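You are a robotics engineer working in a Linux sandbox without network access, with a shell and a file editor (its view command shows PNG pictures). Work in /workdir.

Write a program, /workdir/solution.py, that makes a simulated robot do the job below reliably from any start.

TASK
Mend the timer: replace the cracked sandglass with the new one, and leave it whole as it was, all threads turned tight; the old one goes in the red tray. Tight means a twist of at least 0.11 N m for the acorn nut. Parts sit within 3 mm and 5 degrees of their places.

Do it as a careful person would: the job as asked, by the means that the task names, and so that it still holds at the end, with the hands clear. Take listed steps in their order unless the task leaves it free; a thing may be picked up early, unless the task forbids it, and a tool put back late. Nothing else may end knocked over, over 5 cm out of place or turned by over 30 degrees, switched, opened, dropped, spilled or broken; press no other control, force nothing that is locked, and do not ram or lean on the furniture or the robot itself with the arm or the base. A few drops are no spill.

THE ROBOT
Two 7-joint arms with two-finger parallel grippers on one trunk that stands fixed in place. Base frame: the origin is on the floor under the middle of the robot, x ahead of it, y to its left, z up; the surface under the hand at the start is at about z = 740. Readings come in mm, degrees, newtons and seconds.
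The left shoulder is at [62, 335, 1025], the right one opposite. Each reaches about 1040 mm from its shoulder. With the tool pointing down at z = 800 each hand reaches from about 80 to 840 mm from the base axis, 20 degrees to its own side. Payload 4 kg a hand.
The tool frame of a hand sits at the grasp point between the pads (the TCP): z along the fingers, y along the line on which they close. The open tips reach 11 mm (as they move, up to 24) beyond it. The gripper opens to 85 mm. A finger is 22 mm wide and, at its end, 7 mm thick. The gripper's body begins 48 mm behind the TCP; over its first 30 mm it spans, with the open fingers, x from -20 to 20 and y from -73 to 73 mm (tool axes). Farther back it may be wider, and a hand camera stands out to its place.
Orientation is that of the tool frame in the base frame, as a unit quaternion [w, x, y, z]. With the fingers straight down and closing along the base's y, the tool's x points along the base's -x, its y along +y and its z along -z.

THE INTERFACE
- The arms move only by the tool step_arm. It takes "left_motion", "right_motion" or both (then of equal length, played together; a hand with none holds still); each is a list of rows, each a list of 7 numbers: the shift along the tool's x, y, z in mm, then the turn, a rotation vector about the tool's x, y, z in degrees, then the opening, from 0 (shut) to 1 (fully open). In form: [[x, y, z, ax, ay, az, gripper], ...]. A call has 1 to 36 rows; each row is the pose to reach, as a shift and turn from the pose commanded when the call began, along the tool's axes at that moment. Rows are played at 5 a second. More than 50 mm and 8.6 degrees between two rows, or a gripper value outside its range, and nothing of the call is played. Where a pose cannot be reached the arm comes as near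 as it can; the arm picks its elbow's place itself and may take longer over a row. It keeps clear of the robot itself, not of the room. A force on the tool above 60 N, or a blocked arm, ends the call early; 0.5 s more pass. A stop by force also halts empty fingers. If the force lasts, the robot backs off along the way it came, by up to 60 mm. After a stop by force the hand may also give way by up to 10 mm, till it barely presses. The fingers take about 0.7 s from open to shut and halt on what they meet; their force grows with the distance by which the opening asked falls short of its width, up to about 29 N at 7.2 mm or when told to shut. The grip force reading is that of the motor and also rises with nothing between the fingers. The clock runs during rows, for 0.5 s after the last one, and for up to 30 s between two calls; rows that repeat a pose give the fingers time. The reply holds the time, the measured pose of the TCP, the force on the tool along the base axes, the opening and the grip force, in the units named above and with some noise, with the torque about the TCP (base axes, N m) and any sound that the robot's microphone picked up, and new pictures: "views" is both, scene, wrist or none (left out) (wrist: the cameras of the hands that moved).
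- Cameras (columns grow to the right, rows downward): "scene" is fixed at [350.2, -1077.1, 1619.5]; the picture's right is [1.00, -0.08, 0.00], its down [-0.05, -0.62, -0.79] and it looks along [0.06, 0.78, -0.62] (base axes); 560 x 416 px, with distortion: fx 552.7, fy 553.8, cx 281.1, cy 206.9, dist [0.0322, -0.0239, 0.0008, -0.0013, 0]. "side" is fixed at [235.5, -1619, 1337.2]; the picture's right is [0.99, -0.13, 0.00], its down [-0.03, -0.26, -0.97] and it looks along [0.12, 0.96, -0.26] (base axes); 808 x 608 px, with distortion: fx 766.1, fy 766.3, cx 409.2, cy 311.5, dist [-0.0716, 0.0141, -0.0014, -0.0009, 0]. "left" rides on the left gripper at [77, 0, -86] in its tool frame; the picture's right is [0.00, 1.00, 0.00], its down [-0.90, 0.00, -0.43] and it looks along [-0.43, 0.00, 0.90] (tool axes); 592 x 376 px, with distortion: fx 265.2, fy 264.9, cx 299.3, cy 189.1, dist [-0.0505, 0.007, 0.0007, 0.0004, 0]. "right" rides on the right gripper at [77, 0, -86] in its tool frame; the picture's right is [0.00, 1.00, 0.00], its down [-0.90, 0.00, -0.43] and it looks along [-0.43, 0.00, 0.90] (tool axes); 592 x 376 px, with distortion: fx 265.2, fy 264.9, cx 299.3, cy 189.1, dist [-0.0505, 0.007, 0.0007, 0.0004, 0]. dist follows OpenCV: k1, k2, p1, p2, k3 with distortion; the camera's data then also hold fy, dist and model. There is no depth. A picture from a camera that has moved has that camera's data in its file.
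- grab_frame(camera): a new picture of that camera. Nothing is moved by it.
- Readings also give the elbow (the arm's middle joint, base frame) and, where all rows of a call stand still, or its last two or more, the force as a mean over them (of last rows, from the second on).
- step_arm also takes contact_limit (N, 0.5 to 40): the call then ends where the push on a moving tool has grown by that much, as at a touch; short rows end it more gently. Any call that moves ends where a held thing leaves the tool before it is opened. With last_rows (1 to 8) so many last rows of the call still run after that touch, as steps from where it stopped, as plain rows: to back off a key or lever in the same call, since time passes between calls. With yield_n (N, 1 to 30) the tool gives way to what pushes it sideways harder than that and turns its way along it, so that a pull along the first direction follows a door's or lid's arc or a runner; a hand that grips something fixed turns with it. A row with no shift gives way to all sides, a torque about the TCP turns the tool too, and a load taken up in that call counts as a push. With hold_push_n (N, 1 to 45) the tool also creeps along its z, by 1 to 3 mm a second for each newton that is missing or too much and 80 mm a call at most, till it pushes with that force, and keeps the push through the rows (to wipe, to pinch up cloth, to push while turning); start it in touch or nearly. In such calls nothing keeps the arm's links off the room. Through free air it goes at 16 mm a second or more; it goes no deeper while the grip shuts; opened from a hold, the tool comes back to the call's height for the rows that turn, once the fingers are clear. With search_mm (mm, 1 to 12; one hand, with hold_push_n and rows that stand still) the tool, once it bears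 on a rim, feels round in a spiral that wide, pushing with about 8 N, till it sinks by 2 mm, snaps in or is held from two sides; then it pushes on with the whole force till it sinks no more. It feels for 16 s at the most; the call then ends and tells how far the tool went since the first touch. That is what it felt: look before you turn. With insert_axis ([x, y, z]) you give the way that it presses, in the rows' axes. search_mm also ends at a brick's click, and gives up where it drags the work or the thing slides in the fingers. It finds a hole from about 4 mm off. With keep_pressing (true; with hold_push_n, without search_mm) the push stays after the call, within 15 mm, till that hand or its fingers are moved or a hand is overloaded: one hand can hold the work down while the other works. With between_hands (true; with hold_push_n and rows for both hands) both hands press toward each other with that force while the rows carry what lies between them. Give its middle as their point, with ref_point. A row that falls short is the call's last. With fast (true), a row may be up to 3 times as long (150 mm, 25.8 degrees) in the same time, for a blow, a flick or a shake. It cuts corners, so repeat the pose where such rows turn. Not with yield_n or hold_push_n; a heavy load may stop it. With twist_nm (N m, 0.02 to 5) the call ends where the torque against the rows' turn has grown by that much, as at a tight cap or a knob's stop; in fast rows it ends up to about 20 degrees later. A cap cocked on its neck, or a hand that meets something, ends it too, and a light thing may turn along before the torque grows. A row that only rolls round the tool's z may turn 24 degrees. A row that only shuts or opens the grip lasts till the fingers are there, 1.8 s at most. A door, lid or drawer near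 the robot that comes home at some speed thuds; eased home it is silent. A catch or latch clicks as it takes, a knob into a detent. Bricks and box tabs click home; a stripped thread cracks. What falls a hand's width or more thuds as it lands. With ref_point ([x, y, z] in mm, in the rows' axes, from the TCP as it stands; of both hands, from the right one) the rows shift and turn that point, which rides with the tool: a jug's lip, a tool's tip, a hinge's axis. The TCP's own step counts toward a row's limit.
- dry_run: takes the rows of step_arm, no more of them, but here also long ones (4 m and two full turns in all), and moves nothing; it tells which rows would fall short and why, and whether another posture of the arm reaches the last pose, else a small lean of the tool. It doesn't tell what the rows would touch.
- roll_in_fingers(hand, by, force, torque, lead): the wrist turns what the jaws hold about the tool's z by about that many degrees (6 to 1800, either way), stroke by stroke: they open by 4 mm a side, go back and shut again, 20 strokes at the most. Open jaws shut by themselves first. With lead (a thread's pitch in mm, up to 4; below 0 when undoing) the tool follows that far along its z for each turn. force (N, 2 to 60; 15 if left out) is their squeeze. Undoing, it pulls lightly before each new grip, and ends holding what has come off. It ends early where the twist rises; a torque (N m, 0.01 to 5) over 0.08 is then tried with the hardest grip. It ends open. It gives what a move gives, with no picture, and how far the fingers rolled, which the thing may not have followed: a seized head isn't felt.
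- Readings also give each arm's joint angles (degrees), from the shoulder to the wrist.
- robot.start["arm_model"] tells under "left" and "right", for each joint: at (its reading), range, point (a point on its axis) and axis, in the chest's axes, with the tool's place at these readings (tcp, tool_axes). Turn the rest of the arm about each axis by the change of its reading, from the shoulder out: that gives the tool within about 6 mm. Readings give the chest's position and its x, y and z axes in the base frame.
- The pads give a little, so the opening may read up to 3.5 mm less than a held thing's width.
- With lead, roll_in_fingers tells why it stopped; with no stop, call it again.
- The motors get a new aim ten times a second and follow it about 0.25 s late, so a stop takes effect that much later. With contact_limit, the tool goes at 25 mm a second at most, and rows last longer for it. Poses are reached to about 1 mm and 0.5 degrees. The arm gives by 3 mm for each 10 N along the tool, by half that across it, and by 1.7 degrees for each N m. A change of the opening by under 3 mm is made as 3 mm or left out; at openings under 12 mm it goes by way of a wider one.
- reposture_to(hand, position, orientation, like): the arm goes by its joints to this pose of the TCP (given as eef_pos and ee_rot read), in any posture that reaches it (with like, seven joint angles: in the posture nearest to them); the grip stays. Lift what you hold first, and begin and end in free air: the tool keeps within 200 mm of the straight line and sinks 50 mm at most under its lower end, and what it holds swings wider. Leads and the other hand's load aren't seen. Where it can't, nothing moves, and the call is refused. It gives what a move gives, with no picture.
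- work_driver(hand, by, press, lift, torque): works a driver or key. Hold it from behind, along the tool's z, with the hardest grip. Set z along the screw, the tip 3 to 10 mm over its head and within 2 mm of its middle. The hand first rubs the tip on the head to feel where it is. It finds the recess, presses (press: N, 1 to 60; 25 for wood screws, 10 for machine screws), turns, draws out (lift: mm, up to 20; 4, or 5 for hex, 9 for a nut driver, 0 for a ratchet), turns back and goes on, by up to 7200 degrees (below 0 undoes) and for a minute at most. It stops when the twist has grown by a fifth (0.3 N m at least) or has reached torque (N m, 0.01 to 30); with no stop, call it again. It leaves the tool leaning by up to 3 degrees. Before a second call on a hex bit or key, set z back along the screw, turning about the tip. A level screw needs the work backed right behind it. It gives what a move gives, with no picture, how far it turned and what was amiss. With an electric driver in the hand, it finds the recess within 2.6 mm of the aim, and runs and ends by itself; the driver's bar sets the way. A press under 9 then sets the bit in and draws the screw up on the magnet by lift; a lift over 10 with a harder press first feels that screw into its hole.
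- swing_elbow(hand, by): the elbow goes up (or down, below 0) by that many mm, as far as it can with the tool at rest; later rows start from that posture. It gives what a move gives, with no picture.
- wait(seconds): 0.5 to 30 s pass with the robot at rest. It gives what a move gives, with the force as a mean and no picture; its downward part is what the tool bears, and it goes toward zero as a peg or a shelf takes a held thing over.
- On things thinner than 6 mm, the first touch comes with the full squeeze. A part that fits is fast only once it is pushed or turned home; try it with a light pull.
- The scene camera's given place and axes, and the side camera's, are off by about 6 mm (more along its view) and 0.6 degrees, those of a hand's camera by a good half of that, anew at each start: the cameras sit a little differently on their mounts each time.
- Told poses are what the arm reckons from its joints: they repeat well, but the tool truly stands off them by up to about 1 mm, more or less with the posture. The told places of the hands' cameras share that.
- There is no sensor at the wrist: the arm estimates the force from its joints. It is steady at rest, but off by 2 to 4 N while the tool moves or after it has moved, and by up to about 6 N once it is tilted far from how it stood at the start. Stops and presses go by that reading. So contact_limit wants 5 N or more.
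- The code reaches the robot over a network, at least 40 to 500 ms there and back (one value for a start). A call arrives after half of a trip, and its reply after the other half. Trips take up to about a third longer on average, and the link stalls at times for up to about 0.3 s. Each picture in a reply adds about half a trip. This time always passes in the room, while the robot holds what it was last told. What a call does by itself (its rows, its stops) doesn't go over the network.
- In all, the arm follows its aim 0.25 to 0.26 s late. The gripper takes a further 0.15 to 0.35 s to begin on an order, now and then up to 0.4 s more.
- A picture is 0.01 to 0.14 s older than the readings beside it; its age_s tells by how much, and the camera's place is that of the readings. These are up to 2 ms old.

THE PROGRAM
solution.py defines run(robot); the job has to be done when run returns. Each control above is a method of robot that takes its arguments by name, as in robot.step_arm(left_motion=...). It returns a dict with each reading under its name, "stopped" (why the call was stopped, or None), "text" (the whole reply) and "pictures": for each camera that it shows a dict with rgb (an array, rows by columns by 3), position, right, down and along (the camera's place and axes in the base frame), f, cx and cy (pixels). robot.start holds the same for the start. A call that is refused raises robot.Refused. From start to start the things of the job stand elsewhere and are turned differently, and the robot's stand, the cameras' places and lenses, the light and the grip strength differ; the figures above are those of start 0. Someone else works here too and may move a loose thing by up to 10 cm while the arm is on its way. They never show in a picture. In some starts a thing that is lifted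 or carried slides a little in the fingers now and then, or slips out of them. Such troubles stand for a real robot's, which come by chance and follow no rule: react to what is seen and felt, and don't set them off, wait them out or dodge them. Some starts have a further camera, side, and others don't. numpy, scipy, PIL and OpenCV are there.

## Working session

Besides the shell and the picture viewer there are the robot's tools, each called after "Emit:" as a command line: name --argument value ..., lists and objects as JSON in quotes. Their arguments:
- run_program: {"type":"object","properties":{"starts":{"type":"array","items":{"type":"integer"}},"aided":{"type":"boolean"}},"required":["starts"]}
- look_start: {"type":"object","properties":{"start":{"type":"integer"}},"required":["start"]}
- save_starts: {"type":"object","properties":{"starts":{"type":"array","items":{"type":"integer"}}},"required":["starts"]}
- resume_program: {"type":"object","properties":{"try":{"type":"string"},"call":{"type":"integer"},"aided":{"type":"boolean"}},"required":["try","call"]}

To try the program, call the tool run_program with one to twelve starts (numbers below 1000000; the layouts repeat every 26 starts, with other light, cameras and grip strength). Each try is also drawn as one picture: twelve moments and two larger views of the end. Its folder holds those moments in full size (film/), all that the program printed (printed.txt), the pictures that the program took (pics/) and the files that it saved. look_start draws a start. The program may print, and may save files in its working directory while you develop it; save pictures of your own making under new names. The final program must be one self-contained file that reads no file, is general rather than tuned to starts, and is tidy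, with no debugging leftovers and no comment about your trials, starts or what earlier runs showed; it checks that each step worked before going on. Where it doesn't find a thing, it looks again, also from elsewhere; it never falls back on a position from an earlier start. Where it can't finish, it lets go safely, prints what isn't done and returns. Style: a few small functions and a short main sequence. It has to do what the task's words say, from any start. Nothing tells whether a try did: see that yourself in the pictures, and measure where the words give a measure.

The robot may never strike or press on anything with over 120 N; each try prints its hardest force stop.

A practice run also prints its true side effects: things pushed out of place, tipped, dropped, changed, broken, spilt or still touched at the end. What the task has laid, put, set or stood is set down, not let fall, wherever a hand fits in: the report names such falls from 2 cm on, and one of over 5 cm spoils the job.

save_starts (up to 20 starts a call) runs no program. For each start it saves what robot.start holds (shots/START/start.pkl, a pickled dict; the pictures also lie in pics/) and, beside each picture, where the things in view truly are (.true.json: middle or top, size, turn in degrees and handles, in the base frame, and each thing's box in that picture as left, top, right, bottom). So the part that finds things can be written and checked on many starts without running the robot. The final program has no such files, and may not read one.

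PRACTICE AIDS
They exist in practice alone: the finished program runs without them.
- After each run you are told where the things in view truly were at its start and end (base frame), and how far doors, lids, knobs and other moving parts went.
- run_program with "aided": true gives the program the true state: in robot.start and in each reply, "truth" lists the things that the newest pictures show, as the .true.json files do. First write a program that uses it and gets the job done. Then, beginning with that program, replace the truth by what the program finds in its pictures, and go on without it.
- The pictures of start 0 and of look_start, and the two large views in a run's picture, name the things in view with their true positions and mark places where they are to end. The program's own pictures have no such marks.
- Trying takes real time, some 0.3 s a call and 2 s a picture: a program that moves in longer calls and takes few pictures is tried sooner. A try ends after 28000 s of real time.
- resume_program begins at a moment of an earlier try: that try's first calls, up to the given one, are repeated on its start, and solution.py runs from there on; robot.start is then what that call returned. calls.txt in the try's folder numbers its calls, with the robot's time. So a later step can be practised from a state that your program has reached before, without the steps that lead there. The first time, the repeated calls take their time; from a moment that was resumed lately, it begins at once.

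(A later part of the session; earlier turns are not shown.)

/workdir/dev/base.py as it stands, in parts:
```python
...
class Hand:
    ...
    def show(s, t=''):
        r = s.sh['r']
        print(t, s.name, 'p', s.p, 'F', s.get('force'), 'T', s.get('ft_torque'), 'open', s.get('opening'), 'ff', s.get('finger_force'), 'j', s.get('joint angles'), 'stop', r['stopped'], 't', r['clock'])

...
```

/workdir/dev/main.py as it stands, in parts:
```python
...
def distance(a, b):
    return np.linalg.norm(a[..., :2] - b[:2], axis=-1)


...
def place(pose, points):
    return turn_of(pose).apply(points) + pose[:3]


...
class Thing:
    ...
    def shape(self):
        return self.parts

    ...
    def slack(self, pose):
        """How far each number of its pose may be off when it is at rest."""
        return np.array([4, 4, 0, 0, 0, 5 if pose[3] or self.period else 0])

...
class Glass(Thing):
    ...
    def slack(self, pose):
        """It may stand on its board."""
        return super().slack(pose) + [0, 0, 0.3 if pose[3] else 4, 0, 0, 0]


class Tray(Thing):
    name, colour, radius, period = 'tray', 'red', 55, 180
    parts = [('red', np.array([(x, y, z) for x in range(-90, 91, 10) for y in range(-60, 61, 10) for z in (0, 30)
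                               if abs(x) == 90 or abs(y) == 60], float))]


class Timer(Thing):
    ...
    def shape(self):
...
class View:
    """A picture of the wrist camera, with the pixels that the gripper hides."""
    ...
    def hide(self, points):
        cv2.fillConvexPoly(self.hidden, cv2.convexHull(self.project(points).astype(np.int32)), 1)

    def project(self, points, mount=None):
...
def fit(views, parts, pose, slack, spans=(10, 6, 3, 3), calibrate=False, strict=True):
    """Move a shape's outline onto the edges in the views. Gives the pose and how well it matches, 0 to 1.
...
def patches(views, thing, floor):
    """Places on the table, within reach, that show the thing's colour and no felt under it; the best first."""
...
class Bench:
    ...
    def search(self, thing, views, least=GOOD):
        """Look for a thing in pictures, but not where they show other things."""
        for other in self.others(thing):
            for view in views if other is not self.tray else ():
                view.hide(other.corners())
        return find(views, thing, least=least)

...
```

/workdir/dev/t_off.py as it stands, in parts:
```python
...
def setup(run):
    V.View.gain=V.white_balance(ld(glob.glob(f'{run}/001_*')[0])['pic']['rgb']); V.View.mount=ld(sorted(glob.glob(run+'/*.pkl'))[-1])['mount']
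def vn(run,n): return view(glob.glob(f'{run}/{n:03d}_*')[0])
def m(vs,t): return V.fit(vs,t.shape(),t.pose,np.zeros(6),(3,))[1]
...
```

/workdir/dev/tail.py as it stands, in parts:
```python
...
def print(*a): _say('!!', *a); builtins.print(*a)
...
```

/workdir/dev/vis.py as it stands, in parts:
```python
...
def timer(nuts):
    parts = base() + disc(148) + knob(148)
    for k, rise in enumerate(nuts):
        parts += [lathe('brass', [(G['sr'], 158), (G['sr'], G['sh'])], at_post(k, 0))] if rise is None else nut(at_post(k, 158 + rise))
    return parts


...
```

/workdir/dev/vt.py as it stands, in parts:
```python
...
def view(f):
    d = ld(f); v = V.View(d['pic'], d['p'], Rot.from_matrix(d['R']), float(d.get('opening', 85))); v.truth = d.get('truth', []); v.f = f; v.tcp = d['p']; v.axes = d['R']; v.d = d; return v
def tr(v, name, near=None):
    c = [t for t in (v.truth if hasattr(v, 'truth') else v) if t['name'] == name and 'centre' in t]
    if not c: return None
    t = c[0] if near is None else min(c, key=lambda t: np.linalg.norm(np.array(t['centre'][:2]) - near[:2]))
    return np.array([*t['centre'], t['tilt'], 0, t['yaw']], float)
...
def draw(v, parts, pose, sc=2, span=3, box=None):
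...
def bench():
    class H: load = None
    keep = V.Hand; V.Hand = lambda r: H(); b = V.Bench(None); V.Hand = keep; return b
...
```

```bash
cd /workdir; cat dev/tail.py; cat dev/build.sh; cat dev/t_off.py; cat dev/vt.py; ls runs; ls dev
```

```text
# ---- practice wrapper
import pickle, time, traceback, builtins
np.set_printoptions(precision=1, suppress=True, linewidth=250)
_log, _T0, _S = open('log.txt', 'w'), time.time(), dict(n=0, clock=0, truth=[], step='', inject=[], skip=())
def _say(*a): builtins.print(f'{_S["clock"]:.0f}', *a, file=_log, flush=True)
def print(*a): _say('!!', *a); builtins.print(*a)
_NAMES = {'timer': ('sand timer frame', 83), 'acorn nut': ('acorn nut', .5), 'top plate': ('timer top plate', 16.5), 'old sandglass': ('cracked sandglass', 39), 'new sandglass': ('new sandglass', 39), 'tray': ('red tray', 15)}
def _err(thing):
    name, dz = _NAMES[thing.name]; c = place(thing.pose, [0, 0, dz]); ts = [t for t in _S['truth'] if t['name'] == name and 'centre' in t]
    if not ts: return ''
    t = min(ts, key=lambda t: np.linalg.norm(c - t['centre']))
    return f"err {c - t['centre']} tilt {t['tilt']}" + (f" dyaw {wrap(thing.pose[5] - t['yaw'], -60, 120):.1f}" if thing.period == 120 else '')
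class _Robot:
    def __init__(s, r): s._r, s.start, s.Refused = r, r.start, r.Refused
    def __getattr__(s, k):
        def call(**kw):
            r = getattr(s._r, k)(**kw); _S['clock'] = r.get('clock', _S['clock']); _S['truth'] = r.get('truth', _S['truth']); _S['reply'] = r; _S['j3'] = r['left_joint angles'][2] if 'left_joint angles' in r else _S.get('j3')
            if 'sound' in r['text'].lower() or 'heard' in r['text'].lower(): _say('   SOUND', [l for l in r['text'].split(chr(10)) if 'sound' in l.lower() or 'heard' in l.lower()])
            if k != 'grab_frame' and r.get('stopped'): _say('   stop', r['left_eef_pos'], r['left_force'], r['stopped'][:110], r.get('fingers rolled', ''))
            return r
        return call
_fit = fit
def fit(views, parts, pose, slack, *a, **k):
    r = _fit(views, parts, pose, slack, *a, **k); _S['match'] = r[1]
    if a[1:] == (True,): _say('mount', (View.mount * [1, 1, 1, 10, 10, 10]), f'{r[1]:.2f}')
    if list(slack) == [0, 0, 3, 0, 0, 0]: _say(f'   zfit {r[0][2] - pose[2]:.2f} m {r[1]:.2f}')
    return r
_look = Hand.look
def _l(s, *a):
    v = _look(s, *a); _S['n'] += 1
    pickle.dump(dict(pic=v.picture, p=s.pos, R=s.turn.as_matrix(), opening=s.width, truth=_S['truth'], mount=View.mount, load=s.load and (s.load.name, s.load.pose), homes=[t.home for t in (_S['b'].plate, _S['b'].old, _S['b'].new, *_S['b'].nuts)]), open(f'{_S["n"]:03d}_{_S["step"]}.pkl', 'wb'))
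    if s.load: _say(f' #{_S["n"]} held', s.load.name, s.load_offset, s.load.pose[2:5], f'm {_S["match"]:.2f}', _err(s.load))
    return v
Hand.look = _l
_spot = Bench.spot
def _s(b, thing, firm=False):
    v = _spot(b, thing, firm)
    if thing.home is None: _say(f' #{_S["n"]} spot', thing.name, thing.pose[[0, 1, 2, 5]], f'm {_S["match"]:.2f}', _err(thing), 'hand', b.hand.pos, f'{b.hand.yaw - bearing(b.hand.pos):.0f} {b.hand.lean:.0f}', 'j3', _S.get('j3'))
    return v
Bench.spot = _s
_find = find
def find(views, thing, floor=0, least=GOOD):
    t0 = time.process_time(); ok = _find(views, thing, floor, least)
    m = _fit(views, thing.shape(), thing.pose, np.zeros(6), (3,))[1] if ok else 0
    _say(' find', thing.name, len(views), floor, f'>{least:.2f} {time.process_time() - t0:.1f}s', ok, *([thing.pose, f'm {m:.2f}', _err(thing)] if ok else [])); return ok
_room = Bench.room
def _ro(b, thing, yaw, lean):
    r = _room(b, thing, yaw, lean)
    if lean != SLANT or thing.lies(): _say('  room', thing.name, f'{yaw - bearing(thing.pose):.0f} {lean} -> {r:.0f}')
    return r
Bench.room = _ro
_take = Bench.take
def _ta(b, thing, yaw, lean): _say(' take', thing.name, f'wrist {yaw(thing) - bearing(thing.pose):.0f} lean {lean} lies {thing.lies()}'); return _take(b, thing, yaw, lean)
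Bench.take = _ta
_play = Hand.play
def _p(s, rows, **limits):
    for inj in _S['inject']:
        if s.load and inj['step'] == _S['step'] and inj['what'] in s.load.name and s.asked < 5:
            path = s.pos + s.turn.apply(np.array(rows, float)[:, :3]); d = distance(path, _S['b'].timer.pose); up = np.diff(np.r_[s.pos[2], path[:, 2]])
            hit = [k for k in range(len(rows)) if eval(inj['when'], dict(z=path[k, 2], d=d[k], up=up[k], k=k, lean=s.lean))]
            if hit:
                _S['inject'].remove(inj); k = hit[0]; _say('INJECT', inj, path[k]); w = min(s.width + 9, 85) / 85
                part = [[*map(float, r), 0 if j < k else w] for j, r in enumerate(rows[:k + 3])]
                s.read(s.robot.step_arm(left_motion=part + [part[-1]] * 4)); s.read(s.robot.wait(seconds=1.5))
                s.lost, s.load = s.load, None; s.asked = s.width
                _say('   landed', [(t['name'], t['centre'], t['tilt']) for t in _S['truth'] if 'centre' in t and _NAMES[s.lost.name][0] == t['name']])
                raise Trouble('injected slip')
    return _play(s, rows, **limits)
Hand.play = _p
_go = Hand.go
def _g(s, xy=None, z=None, yaw=None, lean=None, **k):
    r = _go(s, xy, z, yaw, lean, **k)
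    if not r and ((xy is not None and distance(s.pos, np.array(xy)) > 4) or (z is not None and abs(z - s.pos[2]) > 6) or (yaw is not None and abs(yaw - s.yaw) > 3)):
        _say('   SHORT', None if xy is None else np.array(xy[:2]), z, yaw, lean, 'at', s.pos, f'{s.yaw:.0f} {s.lean:.0f}', _S['reply']['left_joint angles'])
    return r
Hand.go = _g
_attempt = attempt
class _Stop(Exception): pass
def attempt(bench, step, *a):
    if step.__name__ == _UNTIL: raise _Stop
    if step.__name__ in _S['skip'] or (a and bench.nuts.index(a[0]) in _S['skip']): return True
    _S['b'], _S['step'] = bench, step.__name__; _say('==', step.__name__, round(time.time() - _T0)); return _attempt(bench, step, *a)
_run = run
def run(robot):
    import os, re; _say(os.getcwd(), robot.start['left_eef_pos'], robot.start['left_joint angles'])
    key = min(_PLANS, key=lambda p: np.linalg.norm(np.array(p) - robot.start['left_eef_pos']), default=None)
    if key and np.linalg.norm(np.array(key) - robot.start['left_eef_pos']) < 1: _S.update(_PLANS[key]); _say(_PLANS[key])
    try: _run(_Robot(robot))
    except _Stop: pass
    except Exception: _say(traceback.format_exc()); builtins.print('CRASH', traceback.format_exc()[-300:])
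_PLANS = {}
#!/bin/bash
cd /workdir; cat dev/main.py dev/tail.py > solution.py; echo "_UNTIL = '$1'" >> solution.py; python3 -m pyflakes dev/main.py 2>/dev/null; python3 -c "import ast;ast.parse(open('solution.py').read())"
import sys; sys.path.insert(0,'/workdir/dev')
from vt import *
def setup(run):
    V.View.gain=V.white_balance(ld(glob.glob(f'{run}/001_*')[0])['pic']['rgb']); V.View.mount=ld(sorted(glob.glob(run+'/*.pkl'))[-1])['mount']
def vn(run,n): return view(glob.glob(f'{run}/{n:03d}_*')[0])
def m(vs,t): return V.fit(vs,t.shape(),t.pose,np.zeros(6),(3,))[1]
if __name__=='__main__':
  for run in sorted(glob.glob('runs/011_*')+glob.glob('runs/012_*')):
    setup(run); mount=V.View.mount; V.View.mount=np.zeros(6)
    vs=[vn(run,n) for n in (1,2,3)]; b=bench(); T=sum((v.truth for v in vs),[]); t0=time.time()
    ok=b.search(b.timer,vs); F=tr(T,'sand timer frame'); print(run[-11:],'timer',ok and ((b.timer.pose-F)[:2],round(m(vs,b.timer),2)),end=' ')
    b.timer.pose=np.r_[F[:2],740,0,0,F[5]]; V.View.mount=mount
    ok=b.search(b.tray,vs); print('tray',ok and ((b.tray.pose-tr(T,'red tray'))[:2],round(m(vs,b.tray),2)),end=' ')
    ok=b.search(b.new,vs); G=tr(T,'new sandglass'); print('new',ok and (V.place(b.new.pose,[0,0,39])-G[:3],b.new.pose[3]-G[3],round(m(vs,b.new),2)),'%.1fs'%(time.time()-t0))
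import sys, glob, pickle, time, json, numpy as np, cv2
sys.path.insert(0, '/workdir/dev')
import main as V
from scipy.spatial.transform import Rotation as Rot
np.set_printoptions(precision=2, suppress=True, linewidth=200)
def ld(f): return pickle.load(open(f, 'rb'))
def view(f):
    d = ld(f); v = V.View(d['pic'], d['p'], Rot.from_matrix(d['R']), float(d.get('opening', 85))); v.truth = d.get('truth', []); v.f = f; v.tcp = d['p']; v.axes = d['R']; v.d = d; return v
def tr(v, name, near=None):
    c = [t for t in (v.truth if hasattr(v, 'truth') else v) if t['name'] == name and 'centre' in t]
    if not c: return None
    t = c[0] if near is None else min(c, key=lambda t: np.linalg.norm(np.array(t['centre'][:2]) - near[:2]))
    return np.array([*t['centre'], t['tilt'], 0, t['yaw']], float)
def frame(v):
    t = tr(v, 'sand timer frame')
    if t is None: return None
    t[2] = 740; t[3] = 0; return t
def draw(v, parts, pose, sc=2, span=3, box=None):
    im = np.clip(255 * (v.rgb[..., ::-1] / 255) ** 0.75, 0, 255).astype(np.uint8)
    im = cv2.resize(im, None, fx=sc, fy=sc, interpolation=cv2.INTER_CUBIC)
    cs, _ = cv2.findContours(cv2.resize(v.hidden, None, fx=sc, fy=sc), cv2.RETR_LIST, cv2.CHAIN_APPROX_SIMPLE); cv2.drawContours(im, cs, -1, (255, 0, 255))
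    if pose is not None:
        P, uv, n, part = V.outline(v, parts, pose, V.View.mount)
        if len(uv):
            e, w = V.nearest_edges(v, uv, n, part, span)
            for p, q, s in zip(uv, e, w):
                a = tuple(int(c) for c in (p + .5) * sc); b = tuple(int(c) for c in (q + .5) * sc)
                cv2.line(im, a, b, (0, 0, 255)); cv2.circle(im, a, 1 if sc > 1 else 0, (255, 255, 0) if np.linalg.norm(p - q) < 1.2 and s > .5 else (0, 0, 255), -1)
    if box is not None: x, y, w, h = [int(k * sc) for k in box]; im = im[y:y + h, x:x + w]
    return im
def show(ims, cols):
    ims = list(ims)
    while len(ims) % cols: ims.append(ims[0] * 0)
    cv2.imwrite('/tmp/m.png', np.vstack([np.hstack(ims[i:i + cols]) for i in range(0, len(ims), cols)]))
def gain(run):
    V.View.gain = V.white_balance(cv2.imread(run + '/pics/000_left.png')[..., ::-1]); V.View.mount = np.zeros(6)
def calib(run, verbose=False):
    gain(run)
    fs = sorted(glob.glob(run + '/*_cal.pkl')) or sorted(glob.glob(run + '/c[0-3].pkl'))
    if not fs: return None, None
    vs = [view(f) for f in fs]; F = frame(vs[0])
    pose, q = V.fit(vs, bench().timer.shape(), F, [5, 5, 0, 0, 0, 5], (16, 12, 8, 5, 3, 3), True)
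    if verbose: print(run, 'mount', V.View.mount, 'err', pose - F, 'q %.2f' % q)
    return vs, pose
def bench():
    class H: load = None
    keep = V.Hand; V.Hand = lambda r: H(); b = V.Bench(None); V.Hand = keep; return b
def loadrun(run, pat):
    gain(run); vs = [view(f) for f in sorted(glob.glob(run + '/' + pat))]
    return vs
003_start1
004_start1
005_start1
006_start1
006_start15
006_start2
006_start6
007_start0
007_start12
007_start14
007_start20
007_start3
007_start9
008_start0
008_start13
008_start16
008_start21
008_start24
008_start3
008_start4
008_start9
009_start16
009_start18
009_start21
009_start24
009_start3
009_start4
009_start9
010_start12
010_start18
010_start21
010_start3
010_start4
010_start9
011_start26
011_start30
011_start31
011_start32
011_start33
011_start35
011_start39
011_start41
011_start42
011_start44
011_start47
011_start50
012_start24
012_start52
012_start55
012_start56
012_start57
012_start58
012_start61
012_start63
012_start65
012_start68
012_start73
012_start76
013_start52
013_start55
013_start57
013_start58
013_start61
013_start63
aid.py
base.py
build.sh
crop.py
e1.py
e2.py
e3.py
e4.py
e5.py
geo.py
main.py
main_v1.py
main_v2.py
mont.py
nuts.py
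shape.py
t_cal.py
t_find.py
t_glass.py
t_off.py
tail.py
vis.py
vt.py
```

```bash
cd /workdir; cat > dev/t_tray.py <<'E'
from t_off import *
for rad in (55,75,90):
  V.Tray.radius=rad; out=[]
  for run in sorted(glob.glob('runs/011_*')+glob.glob('runs/012_*')):
    setup(run); vs=[vn(run,n) for n in (1,2,3)]; b=bench(); T=sum((v.truth for v in vs),[]); F=tr(T,'sand timer frame'); b.timer.pose=np.r_[F[:2],740,0,0,F[5]]
    G=tr(T,'red tray'); sp=next(V.patches(vs,b.tray,0))
    ok=b.search(b.tray,vs); out.append('%s:%.0f/%.0f/%.2f'%(run[-2:],V.distance(sp,G),V.distance(b.tray.pose,G) if ok else -1,m(vs,b.tray) if ok else 0))
  print(rad,' '.join(out))
E
cd dev; sed -i "s#glob.glob('runs#glob.glob('/workdir/runs#g" t_tray.py t_off.py; time python3 t_tray.py
```

```text
55 26:34/6/0.49 30:30/2/0.88 31:26/2/0.91 32:22/1/0.82 33:22/6/0.66 35:31/3/0.58 39:23/4/0.79 41:33/3/0.70 42:34/14/0.64 44:34/2/0.93 47:28/3/0.89 50:15/4/0.69 24:24/1/0.90 52:25/10/0.47 55:33/1/0.94 56:30/1/0.72 57:35/0/0.93 58:44/5/0.50 61:25/1/0.69 63:30/21/0.44 65:24/2/0.89 68:43/2/0.72 73:20/2/0.90 76:19/2/0.90
75 26:11/7/0.65 30:4/2/0.88 31:8/2/0.91 32:9/1/0.82 33:5/6/0.66 35:15/7/0.47 39:10/4/0.78 41:7/2/0.83 42:11/3/0.96 44:10/2/0.93 47:6/3/0.89 50:7/4/0.67 24:10/1/0.91 52:7/44/0.40 55:6/1/0.94 56:7/1/0.72 57:4/0/0.94 58:21/9/0.50 61:10/1/0.69 63:3/0/0.82 65:11/2/0.88 68:21/13/0.64 73:8/2/0.88 76:7/2/0.90
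90 26:8/7/0.65 30:4/2/0.88 31:8/2/0.91 32:9/1/0.82 33:5/6/0.66 35:11/7/0.47 39:10/4/0.78 41:7/2/0.83 42:11/3/0.96 44:10/2/0.93 47:6/3/0.89 50:6/4/0.67 24:10/1/0.91 52:8/7/0.44 55:6/1/0.94 56:7/1/0.72 57:4/0/0.94 58:16/9/0.50 61:11/1/0.68 63:3/0/0.82 65:11/2/0.88 68:13/2/0.72 73:8/2/0.88 76:10/2/0.89
real	0m44.545s
user	0m44.704s
sys	0m0.248s
```

```bash
cd /workdir/dev; cat > t_tray2.py <<'E'
from t_off import *
V.Tray.radius=90; ims=[]
for run in ['012_start52','012_start58','011_start35']:
    run='/workdir/runs/'+run
    setup(run); vs=[vn(run,n) for n in (1,2,3)]; b=bench(); T=sum((v.truth for v in vs),[]); F=tr(T,'sand timer frame'); b.timer.pose=np.r_[F[:2],740,0,0,F[5]]
    G=tr(T,'red tray'); ok=b.search(b.tray,vs); print(G,b.tray.pose)
    ims+=[draw(v,b.tray.shape(),b.tray.pose,1) for v in vs]
show(ims,3)
E
python3 t_tray2.py
```

```text
[ 473. -296.  755.    0.    0.  -90.] [ 479.64 -298.29  740.      0.      0.     85.73]
[ 533. -250.  755.    0.    0.  -80.] [ 541.9  -252.09  740.      0.      0.    100.02]
[ 538. -280.  755.    0.    0.  -88.] [ 544.71 -279.61  740.      0.      0.    -87.87]
```

View /tmp/m.png

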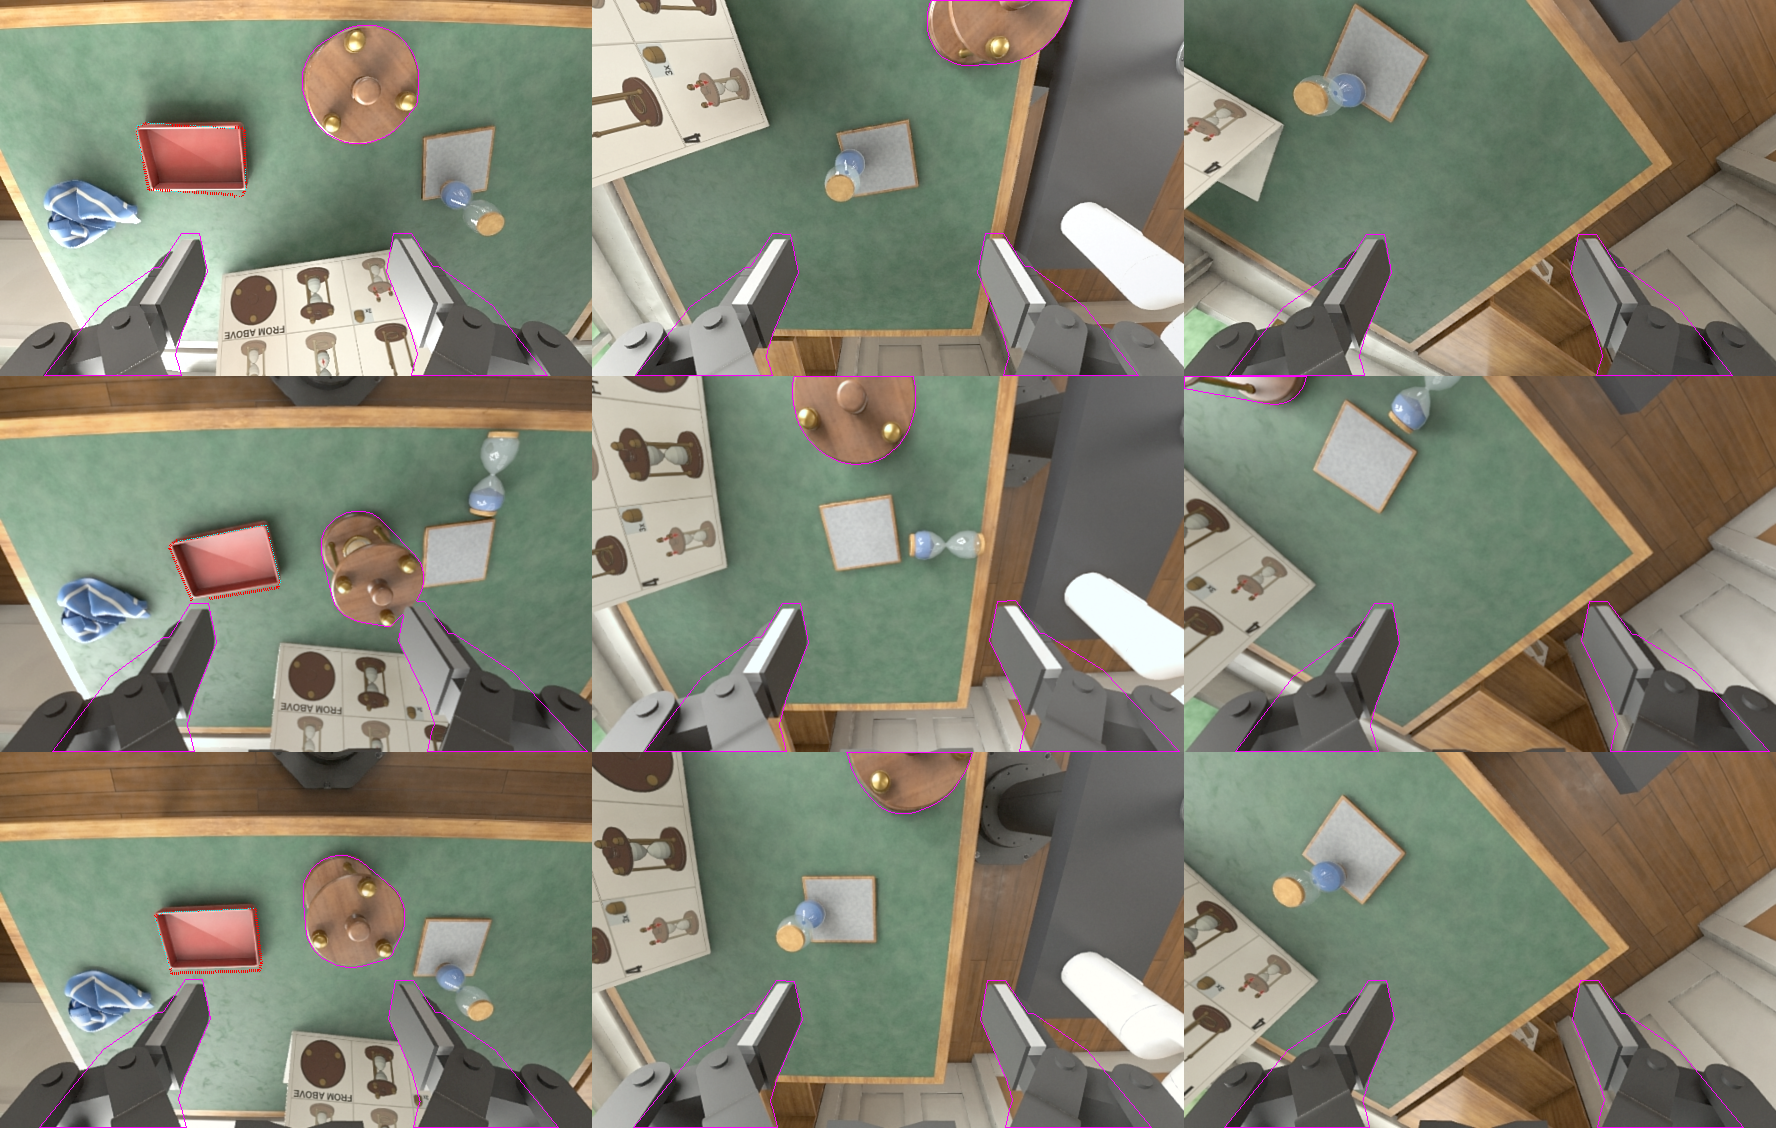

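```bash
cd /workdir/dev; cat > t_tray3.py <<'E'
from t_off import *
ims=[]
for run in sorted(glob.glob('/workdir/runs/011_*')+glob.glob('/workdir/runs/012_*')):
    setup(run); v=vn(run,1); t=[t for t in v.truth if t['name']=='red tray'][0]; print(run[-2:],t['size'],t['centre'],t['yaw'],V.View.mount)
    if run[-2:] in ('52','58','35','55'):
        G=np.r_[t['centre'][:2],740,0,0,t['yaw']]; u=v.project(G[:3]); ims.append(draw(v,V.Tray.parts,G,4,box=(u[0]-75,u[1]-55,150,110)))
show(ims,2)
E
python3 t_tray3.py
```

```text
Traceback (most recent call last):
  File "/workdir/dev/t_tray3.py", line 4, in <module>
    setup(run); v=vn(run,1); t=[t for t in v.truth if t['name']=='red tray'][0]; print(run[-2:],t['size'],t['centre'],t['yaw'],V.View.mount)
                                                                                                          ~^^^^^^^^^^
KeyError: 'centre'
```

View /tmp/m.png

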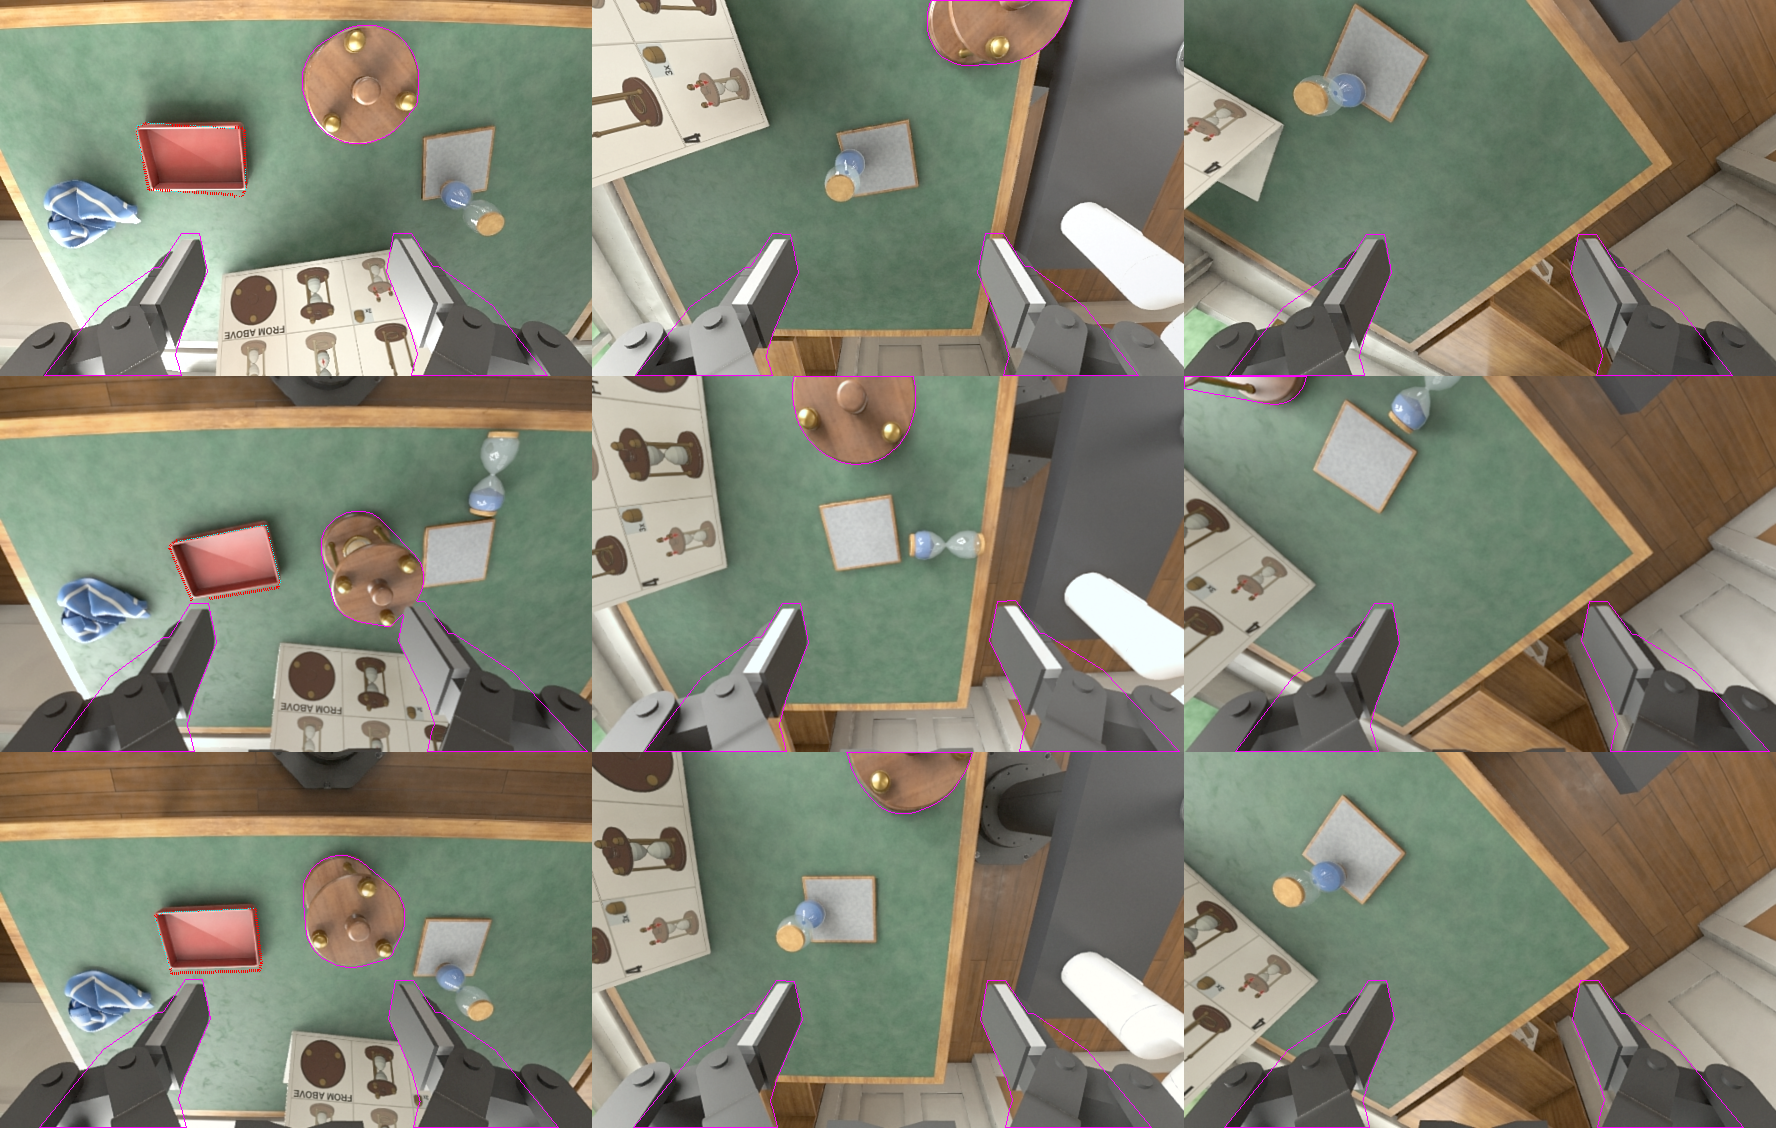

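```bash
cd /workdir/dev; sed -i "s/if t\['name'\]=='red tray'\]/if t['name']=='red tray' and 'centre' in t]/" t_tray3.py; python3 t_tray3.py
```

```text
26 [180.0, 120.0, 30.0] [473.0, -296.0, 755.0] -90.0 [0. 0. 0. 0. 0. 0.]
30 [180.0, 120.0, 30.0] [437.0, -210.0, 755.0] -107.0 [ 3.44  2.29  9.27 -0.16  0.1   0.46]
31 [180.0, 120.0, 30.0] [469.0, -237.0, 755.0] -90.0 [-0.33 -0.87 -5.45 -0.14  0.6  -0.61]
32 [180.0, 120.0, 30.0] [533.0, -250.0, 755.0] -80.0 [-2.51  3.17 -2.31 -0.36 -0.16 -0.12]
33 [180.0, 120.0, 30.0] [607.0, -206.0, 755.0] -109.0 [0. 0. 0. 0. 0. 0.]
35 [180.0, 120.0, 30.0] [538.0, -280.0, 755.0] -88.0 [0. 0. 0. 0. 0. 0.]
39 [180.0, 120.0, 30.0] [522.0, -107.0, 755.0] -85.0 [0. 0. 0. 0. 0. 0.]
41 [180.0, 120.0, 30.0] [461.0, -168.0, 755.0] -127.0 [0. 0. 0. 0. 0. 0.]
42 [180.0, 120.0, 30.0] [511.0, -237.0, 755.0] -129.0 [0. 0. 0. 0. 0. 0.]
44 [180.0, 120.0, 30.0] [538.0, -145.0, 755.0] -76.0 [-1.82 -2.15 -2.71 -0.01  0.67 -0.21]
47 [180.0, 120.0, 30.0] [492.0, -212.0, 755.0] -72.0 [0. 0. 0. 0. 0. 0.]
50 [180.0, 120.0, 30.0] [574.0, -109.0, 755.0] -120.0 [0. 0. 0. 0. 0. 0.]
24 [180.0, 120.0, 30.0] [574.0, -109.0, 755.0] -120.0 [ 1.37 -0.07 -3.42 -0.25 -0.05  0.23]
52 [180.0, 120.0, 30.0] [473.0, -296.0, 755.0] -90.0 [ 0.38 -2.2   0.5   0.06  0.26  0.04]
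55 [180.0, 120.0, 30.0] [448.0, -200.0, 755.0] -80.0 [ 3.49 -0.18 -2.59  0.18  0.    0.22]
56 [180.0, 120.0, 30.0] [437.0, -210.0, 755.0] -107.0 [ 1.88 -3.88 -1.07 -0.14  0.23 -0.11]
57 [180.0, 120.0, 30.0] [469.0, -237.0, 755.0] -90.0 [-1.14 -0.85  6.01 -0.08 -0.06  0.02]
58 [180.0, 120.0, 30.0] [533.0, -250.0, 755.0] -80.0 [-3.29  0.8   1.96 -0.12  0.09  0.58]
61 [180.0, 120.0, 30.0] [538.0, -280.0, 755.0] -88.0 [-1.43  2.74 -8.26 -0.3   0.04 -0.06]
63 [180.0, 120.0, 30.0] [453.0, -61.0, 755.0] -59.0 [-1.24 -3.41  1.41  0.03  0.12  0.15]
65 [180.0, 120.0, 30.0] [522.0, -107.0, 755.0] -85.0 [-1.15  2.63 10.12 -0.39  0.17 -0.35]
68 [180.0, 120.0, 30.0] [511.0, -237.0, 755.0] -129.0 [-3.05 -3.13  1.92  0.06  0.19  0.11]
73 [180.0, 120.0, 30.0] [493.0, -212.0, 755.0] -72.0 [-0.99  0.17 -5.37 -0.23 -0.09  0.25]
76 [180.0, 120.0, 30.0] [574.0, -109.0, 755.0] -120.0 [ 1.04  1.86  6.91 -0.24  0.09 -0.13]
```

View /tmp/m.png

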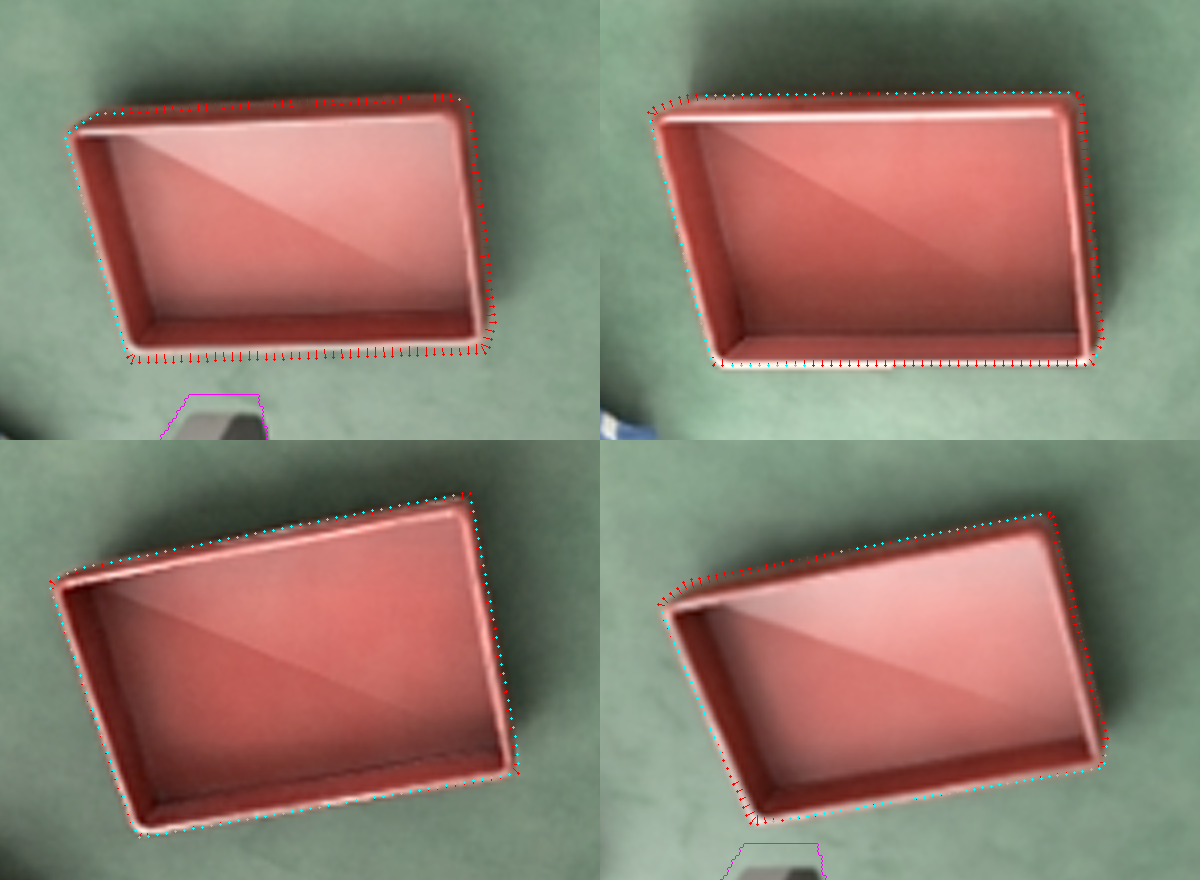

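```bash
cd /workdir; sed -i "s/name, colour, radius, period = 'tray', 'red', 55, 180/name, colour, radius, period = 'tray', 'red', 90, 180/" dev/main.py; grep -h "spot tray\|spot red" runs/012_*/log.txt | head -30; ls runs/012_start73 | tr '\n' ' ' | cut -c1-4000; grep -n -i "!!" runs/012_start73/log.txt runs/012_start68/log.txt | head -20
```

```text
572  #51 spot tray [ 574.2 -107.9  740.9   59.5] m 0.94 err [0.2 1.1 0.9] tilt 0 hand [ 574.8 -108.6 1035.7] 180 -25 j3 -7.1
460  #48 spot tray [ 473.  -298.3  729.    89.9] m 0.76 err [  0.   -2.3 -11. ] tilt 0 hand [ 478.8 -306.2 1035.8] 180 -25 j3 37.3
539  #48 spot tray [ 448.8 -200.3  738.8  -80.7] m 0.95 err [ 0.8 -0.3 -1.2] tilt 0 hand [ 450.1 -201.3 1036.4] 180 -25 j3 39.1
539  #52 spot tray [ 436.8 -209.9  739.1 -106.8] m 0.96 err [-0.2  0.1 -0.9] tilt 0 hand [ 436.9 -209.9 1035.4] 180 -25 j3 14.2
570  #59 spot tray [ 469.1 -236.5  739.8   89.5] m 0.95 err [ 0.1  0.5 -0.2] tilt 0 hand [ 471.  -237.3 1036.5] 180 -25 j3 39.6
530  #52 spot tray [ 535.6 -254.2  714.5  -79.6] m 0.89 err [  2.6  -4.2 -25.5] tilt 0 hand [ 548.6 -257.1 1037.3] 180 -25 j3 26.7
531  #53 spot tray [ 536.1 -254.4  715.1  -79.6] m 0.91 err [  3.1  -4.4 -24.9] tilt 0 hand [ 535.8 -253.7 1037.3] 180 -25 j3 26.2
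459  #48 spot tray [ 538.3 -282.5  733.   -87.8] m 0.83 err [ 0.3 -2.5 -7. ] tilt 0 hand [ 543.7 -283.6 1036.9] 180 -25 j3 30.9
492  #48 spot tray [463.5 -76.5 740.4 -59.1] m 0.53 err [ 10.5 -15.5   0.4] tilt 0 hand [ 463.8  -78.3 1036.6] 180 -25 j3 50.6
530  #51 spot tray [ 522.8 -107.3  741.9  -84.6] m 0.95 err [ 0.8 -0.3  1.9] tilt 0 hand [ 522.9 -106.9 1035.4] 180 -25 j3 20.1
545  #55 spot tray [ 542.6 -261.2  740.6   51. ] m 0.11 err [ 31.6 -24.2   0.6] tilt 0 hand [ 549.8 -238.4 1041.4] 180 -25 j3 9.3
558  #59 spot tray [ 523.7 -247.2  740.5   51. ] m 0.63  hand [ 384.6  406.  1129.9] 32 -0 j3 14.2
563  #60 spot tray [ 517.8 -241.4  739.6   51. ] m 0.72 err [ 6.8 -4.4 -0.4] tilt 0 hand [ 503.4 -155.6 1050.2] 164 -1 j3 7.0
564  #61 spot tray [ 517.8 -241.4  739.6   51. ] m 0.70 err [ 6.8 -4.4 -0.4] tilt 0 hand [ 503.6 -155.6 1049.8] 164 -1 j3 7.0
606  #66 spot tray [ 510.5 -235.5  740.    51.3] m 0.89 err [-0.5  1.5 -0. ] tilt 0 hand [ 515.7 -241.5 1035.6] 180 -25 j3 -9.8
586  #55 spot tray [ 492.4 -212.2  738.5  -72.2] m 0.95 err [-0.6 -0.2 -1.5] tilt 0 hand [ 497.5 -216.1 1038.7] 180 -25 j3 -0.3
526  #51 spot tray [ 573.9 -109.   739.7   59.9] m 0.95 err [-0.1  0.  -0.3] tilt 0 hand [ 575.  -109.9 1036.4] 180 -25 j3 -0.6
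001_calibrate_camera.pkl 002_calibrate_camera.pkl 003_calibrate_camera.pkl 004_calibrate_camera.pkl 005_calibrate_camera.pkl 006_calibrate_camera.pkl 007_calibrate_camera.pkl 008_calibrate_camera.pkl 009_stand_new_glass.pkl 010_stand_new_glass.pkl 011_stand_new_glass.pkl 012_stand_new_glass.pkl 013_draw_timer_near.pkl 014_draw_timer_near.pkl 015_draw_timer_near.pkl 016_unscrew.pkl 017_unscrew.pkl 018_unscrew.pkl 019_unscrew.pkl 020_unscrew.pkl 021_unscrew.pkl 022_unscrew.pkl 023_unscrew.pkl 024_unscrew.pkl 025_unscrew.pkl 026_unscrew.pkl 027_unscrew.pkl 028_unscrew.pkl 029_unscrew.pkl 030_unscrew.pkl 031_unscrew.pkl 032_unscrew.pkl 033_unscrew.pkl 034_unscrew.pkl 035_unscrew.pkl 036_unscrew.pkl 037_unscrew.pkl 038_unscrew.pkl 039_unscrew.pkl 040_unscrew.pkl 041_unscrew.pkl 042_unscrew.pkl 043_unscrew.pkl 044_unscrew.pkl 045_unscrew.pkl 046_unscrew.pkl 047_unscrew.pkl 048_unscrew.pkl 049_remove_plate.pkl 050_remove_plate.pkl 051_remove_plate.pkl 052_discard_old_glass.pkl 053_discard_old_glass.pkl 054_discard_old_glass.pkl 055_discard_old_glass.pkl 056_discard_old_glass.pkl 057_insert_new_glass.pkl 058_insert_new_glass.pkl 059_insert_new_glass.pkl 060_insert_new_glass.pkl 061_insert_new_glass.pkl 062_insert_new_glass.pkl 063_insert_new_glass.pkl 064_insert_new_glass.pkl 065_replace_plate.pkl 066_replace_plate.pkl 067_replace_plate.pkl 068_replace_plate.pkl 069_replace_plate.pkl 070_replace_plate.pkl 071_replace_plate.pkl 072_replace_plate.pkl 073_replace_plate.pkl 074_replace_plate.pkl 075_replace_plate.pkl 076_replace_plate.pkl 077_replace_plate.pkl 078_replace_plate.pkl 079_replace_plate.pkl 080_replace_plate.pkl 081_replace_plate.pkl 082_replace_plate.pkl 083_replace_plate.pkl 084_replace_plate.pkl 085_replace_plate.pkl 086_replace_plate.pkl 087_replace_plate.pkl 088_replace_plate.pkl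 089_replace_plate.pkl 090_replace_plate.pkl 091_replace_plate.pkl 092_replace_plate.pkl 093_replace_plate.pkl 094_replace_plate.pkl 095_replace_plate.pkl 096_screw_on.pkl 097_screw_on.pkl 098_screw_on.pkl 099_screw_on.pkl 100_screw_on.pkl 101_screw_on.pkl 102_screw_on.pkl 103_screw_on.pkl 104_screw_on.pkl 105_screw_on.pkl 106_screw_on.pkl 107_screw_on.pkl 108_screw_on.pkl 109_screw_on.pkl calls.txt film.png log.txt printed.txt solution.py 
runs/012_start73/log.txt:142:710 !! replace_plate: the top plate does not go into its place
runs/012_start73/log.txt:161:776 !! screw_on: the acorn nut has moved
runs/012_start73/log.txt:168:797 !! screw_on: the acorn nut slipped out of the fingers
runs/012_start73/log.txt:176:819 !! screw_on: the acorn nut slipped out of the fingers
runs/012_start73/log.txt:183:839 !! screw_on: the acorn nut slipped out of the fingers
runs/012_start73/log.txt:184:846 !! Not done: screw on, return timer
runs/012_start68/log.txt:92:564 !! discard_old_glass: the hand does not get to the tray
runs/012_start68/log.txt:118:656 !! replace_plate: the top plate has moved
runs/012_start68/log.txt:214:1156 !! The timer is mended.
```

```bash
cd /workdir/dev; grep -n "'tray'" main.py; cat > t_tray4.py <<'E'
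from t_off import *
for run in sorted(glob.glob('/workdir/runs/012_*')):
    setup(run); out=[]
    for f in sorted(glob.glob(run+'/*discard*.pkl')):
        v=view(f); G=tr(v,'red tray')
        if G is None or V.distance(v.tcp,G)>60: continue
        b=bench()
        if v.d['load']:
            for _,p in b.old.parts: v.hide(V.place(v.d['load'][1],p))
        for off in (0,0),(7,-5):
            p,q=V.fit([v],b.tray.shape(),np.r_[G[:2]+off,740,0,0,G[5]],b.tray.slack(np.zeros(6)))
            out.append('#%s z%.0f e%.0f m%.2f'%(f.split('/')[-1][:3],v.tcp[2],V.distance(p,G),q))
    print(run[-2:],' | '.join(out))
E
python3 t_tray4.py
```

```text
168:    name, colour, radius, period = 'tray', 'red', 90, 180
24 #051 z1036 e1 m0.94 | #051 z1036 e1 m0.95 | #052 z906 e1 m0.94 | #052 z906 e1 m0.94
52 #048 z1036 e1 m0.95 | #048 z1036 e1 m0.95 | #049 z908 e2 m0.74 | #049 z908 e1 m0.69
55 #048 z1036 e1 m0.95 | #048 z1036 e1 m0.95 | #049 z904 e0 m0.93 | #049 z904 e0 m0.93
56 #052 z1035 e0 m0.94 | #052 z1035 e0 m0.94 | #053 z907 e1 m0.77 | #053 z907 e1 m0.74
57 #059 z1036 e1 m0.95 | #059 z1036 e1 m0.95 | #060 z907 e1 m0.92 | #060 z907 e1 m0.92
58 #052 z1037 e1 m0.95 | #052 z1037 e1 m0.95 | #053 z1037 e1 m0.95 | #053 z1037 e1 m0.95 | #054 z903 e1 m0.95 | #054 z903 e1 m0.95
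61 #048 z1037 e1 m0.95 | #048 z1037 e1 m0.95 | #049 z907 e0 m0.94 | #049 z907 e0 m0.94
63 #048 z1037 e1 m0.95 | #048 z1037 e1 m0.95 | #049 z903 e1 m0.94 | #049 z903 e1 m0.94
65 #051 z1035 e1 m0.95 | #051 z1035 e1 m0.95 | #052 z902 e1 m0.93 | #052 z902 e1 m0.93
68 #055 z1041 e1 m0.88 | #055 z1041 e1 m0.89 | #056 z1041 e1 m0.93 | #056 z1041 e1 m0.93 | #066 z1036 e2 m0.86 | #066 z1036 e1 m0.86 | #067 z906 e2 m0.90 | #067 z906 e2 m0.90
73 #055 z1039 e1 m0.95 | #055 z1039 e1 m0.95 | #056 z906 e1 m0.93 | #056 z906 e1 m0.93
76 #051 z1036 e0 m0.95 | #051 z1036 e0 m0.95 | #052 z906 e0 m0.94 | #052 z906 e7 m0.46
```

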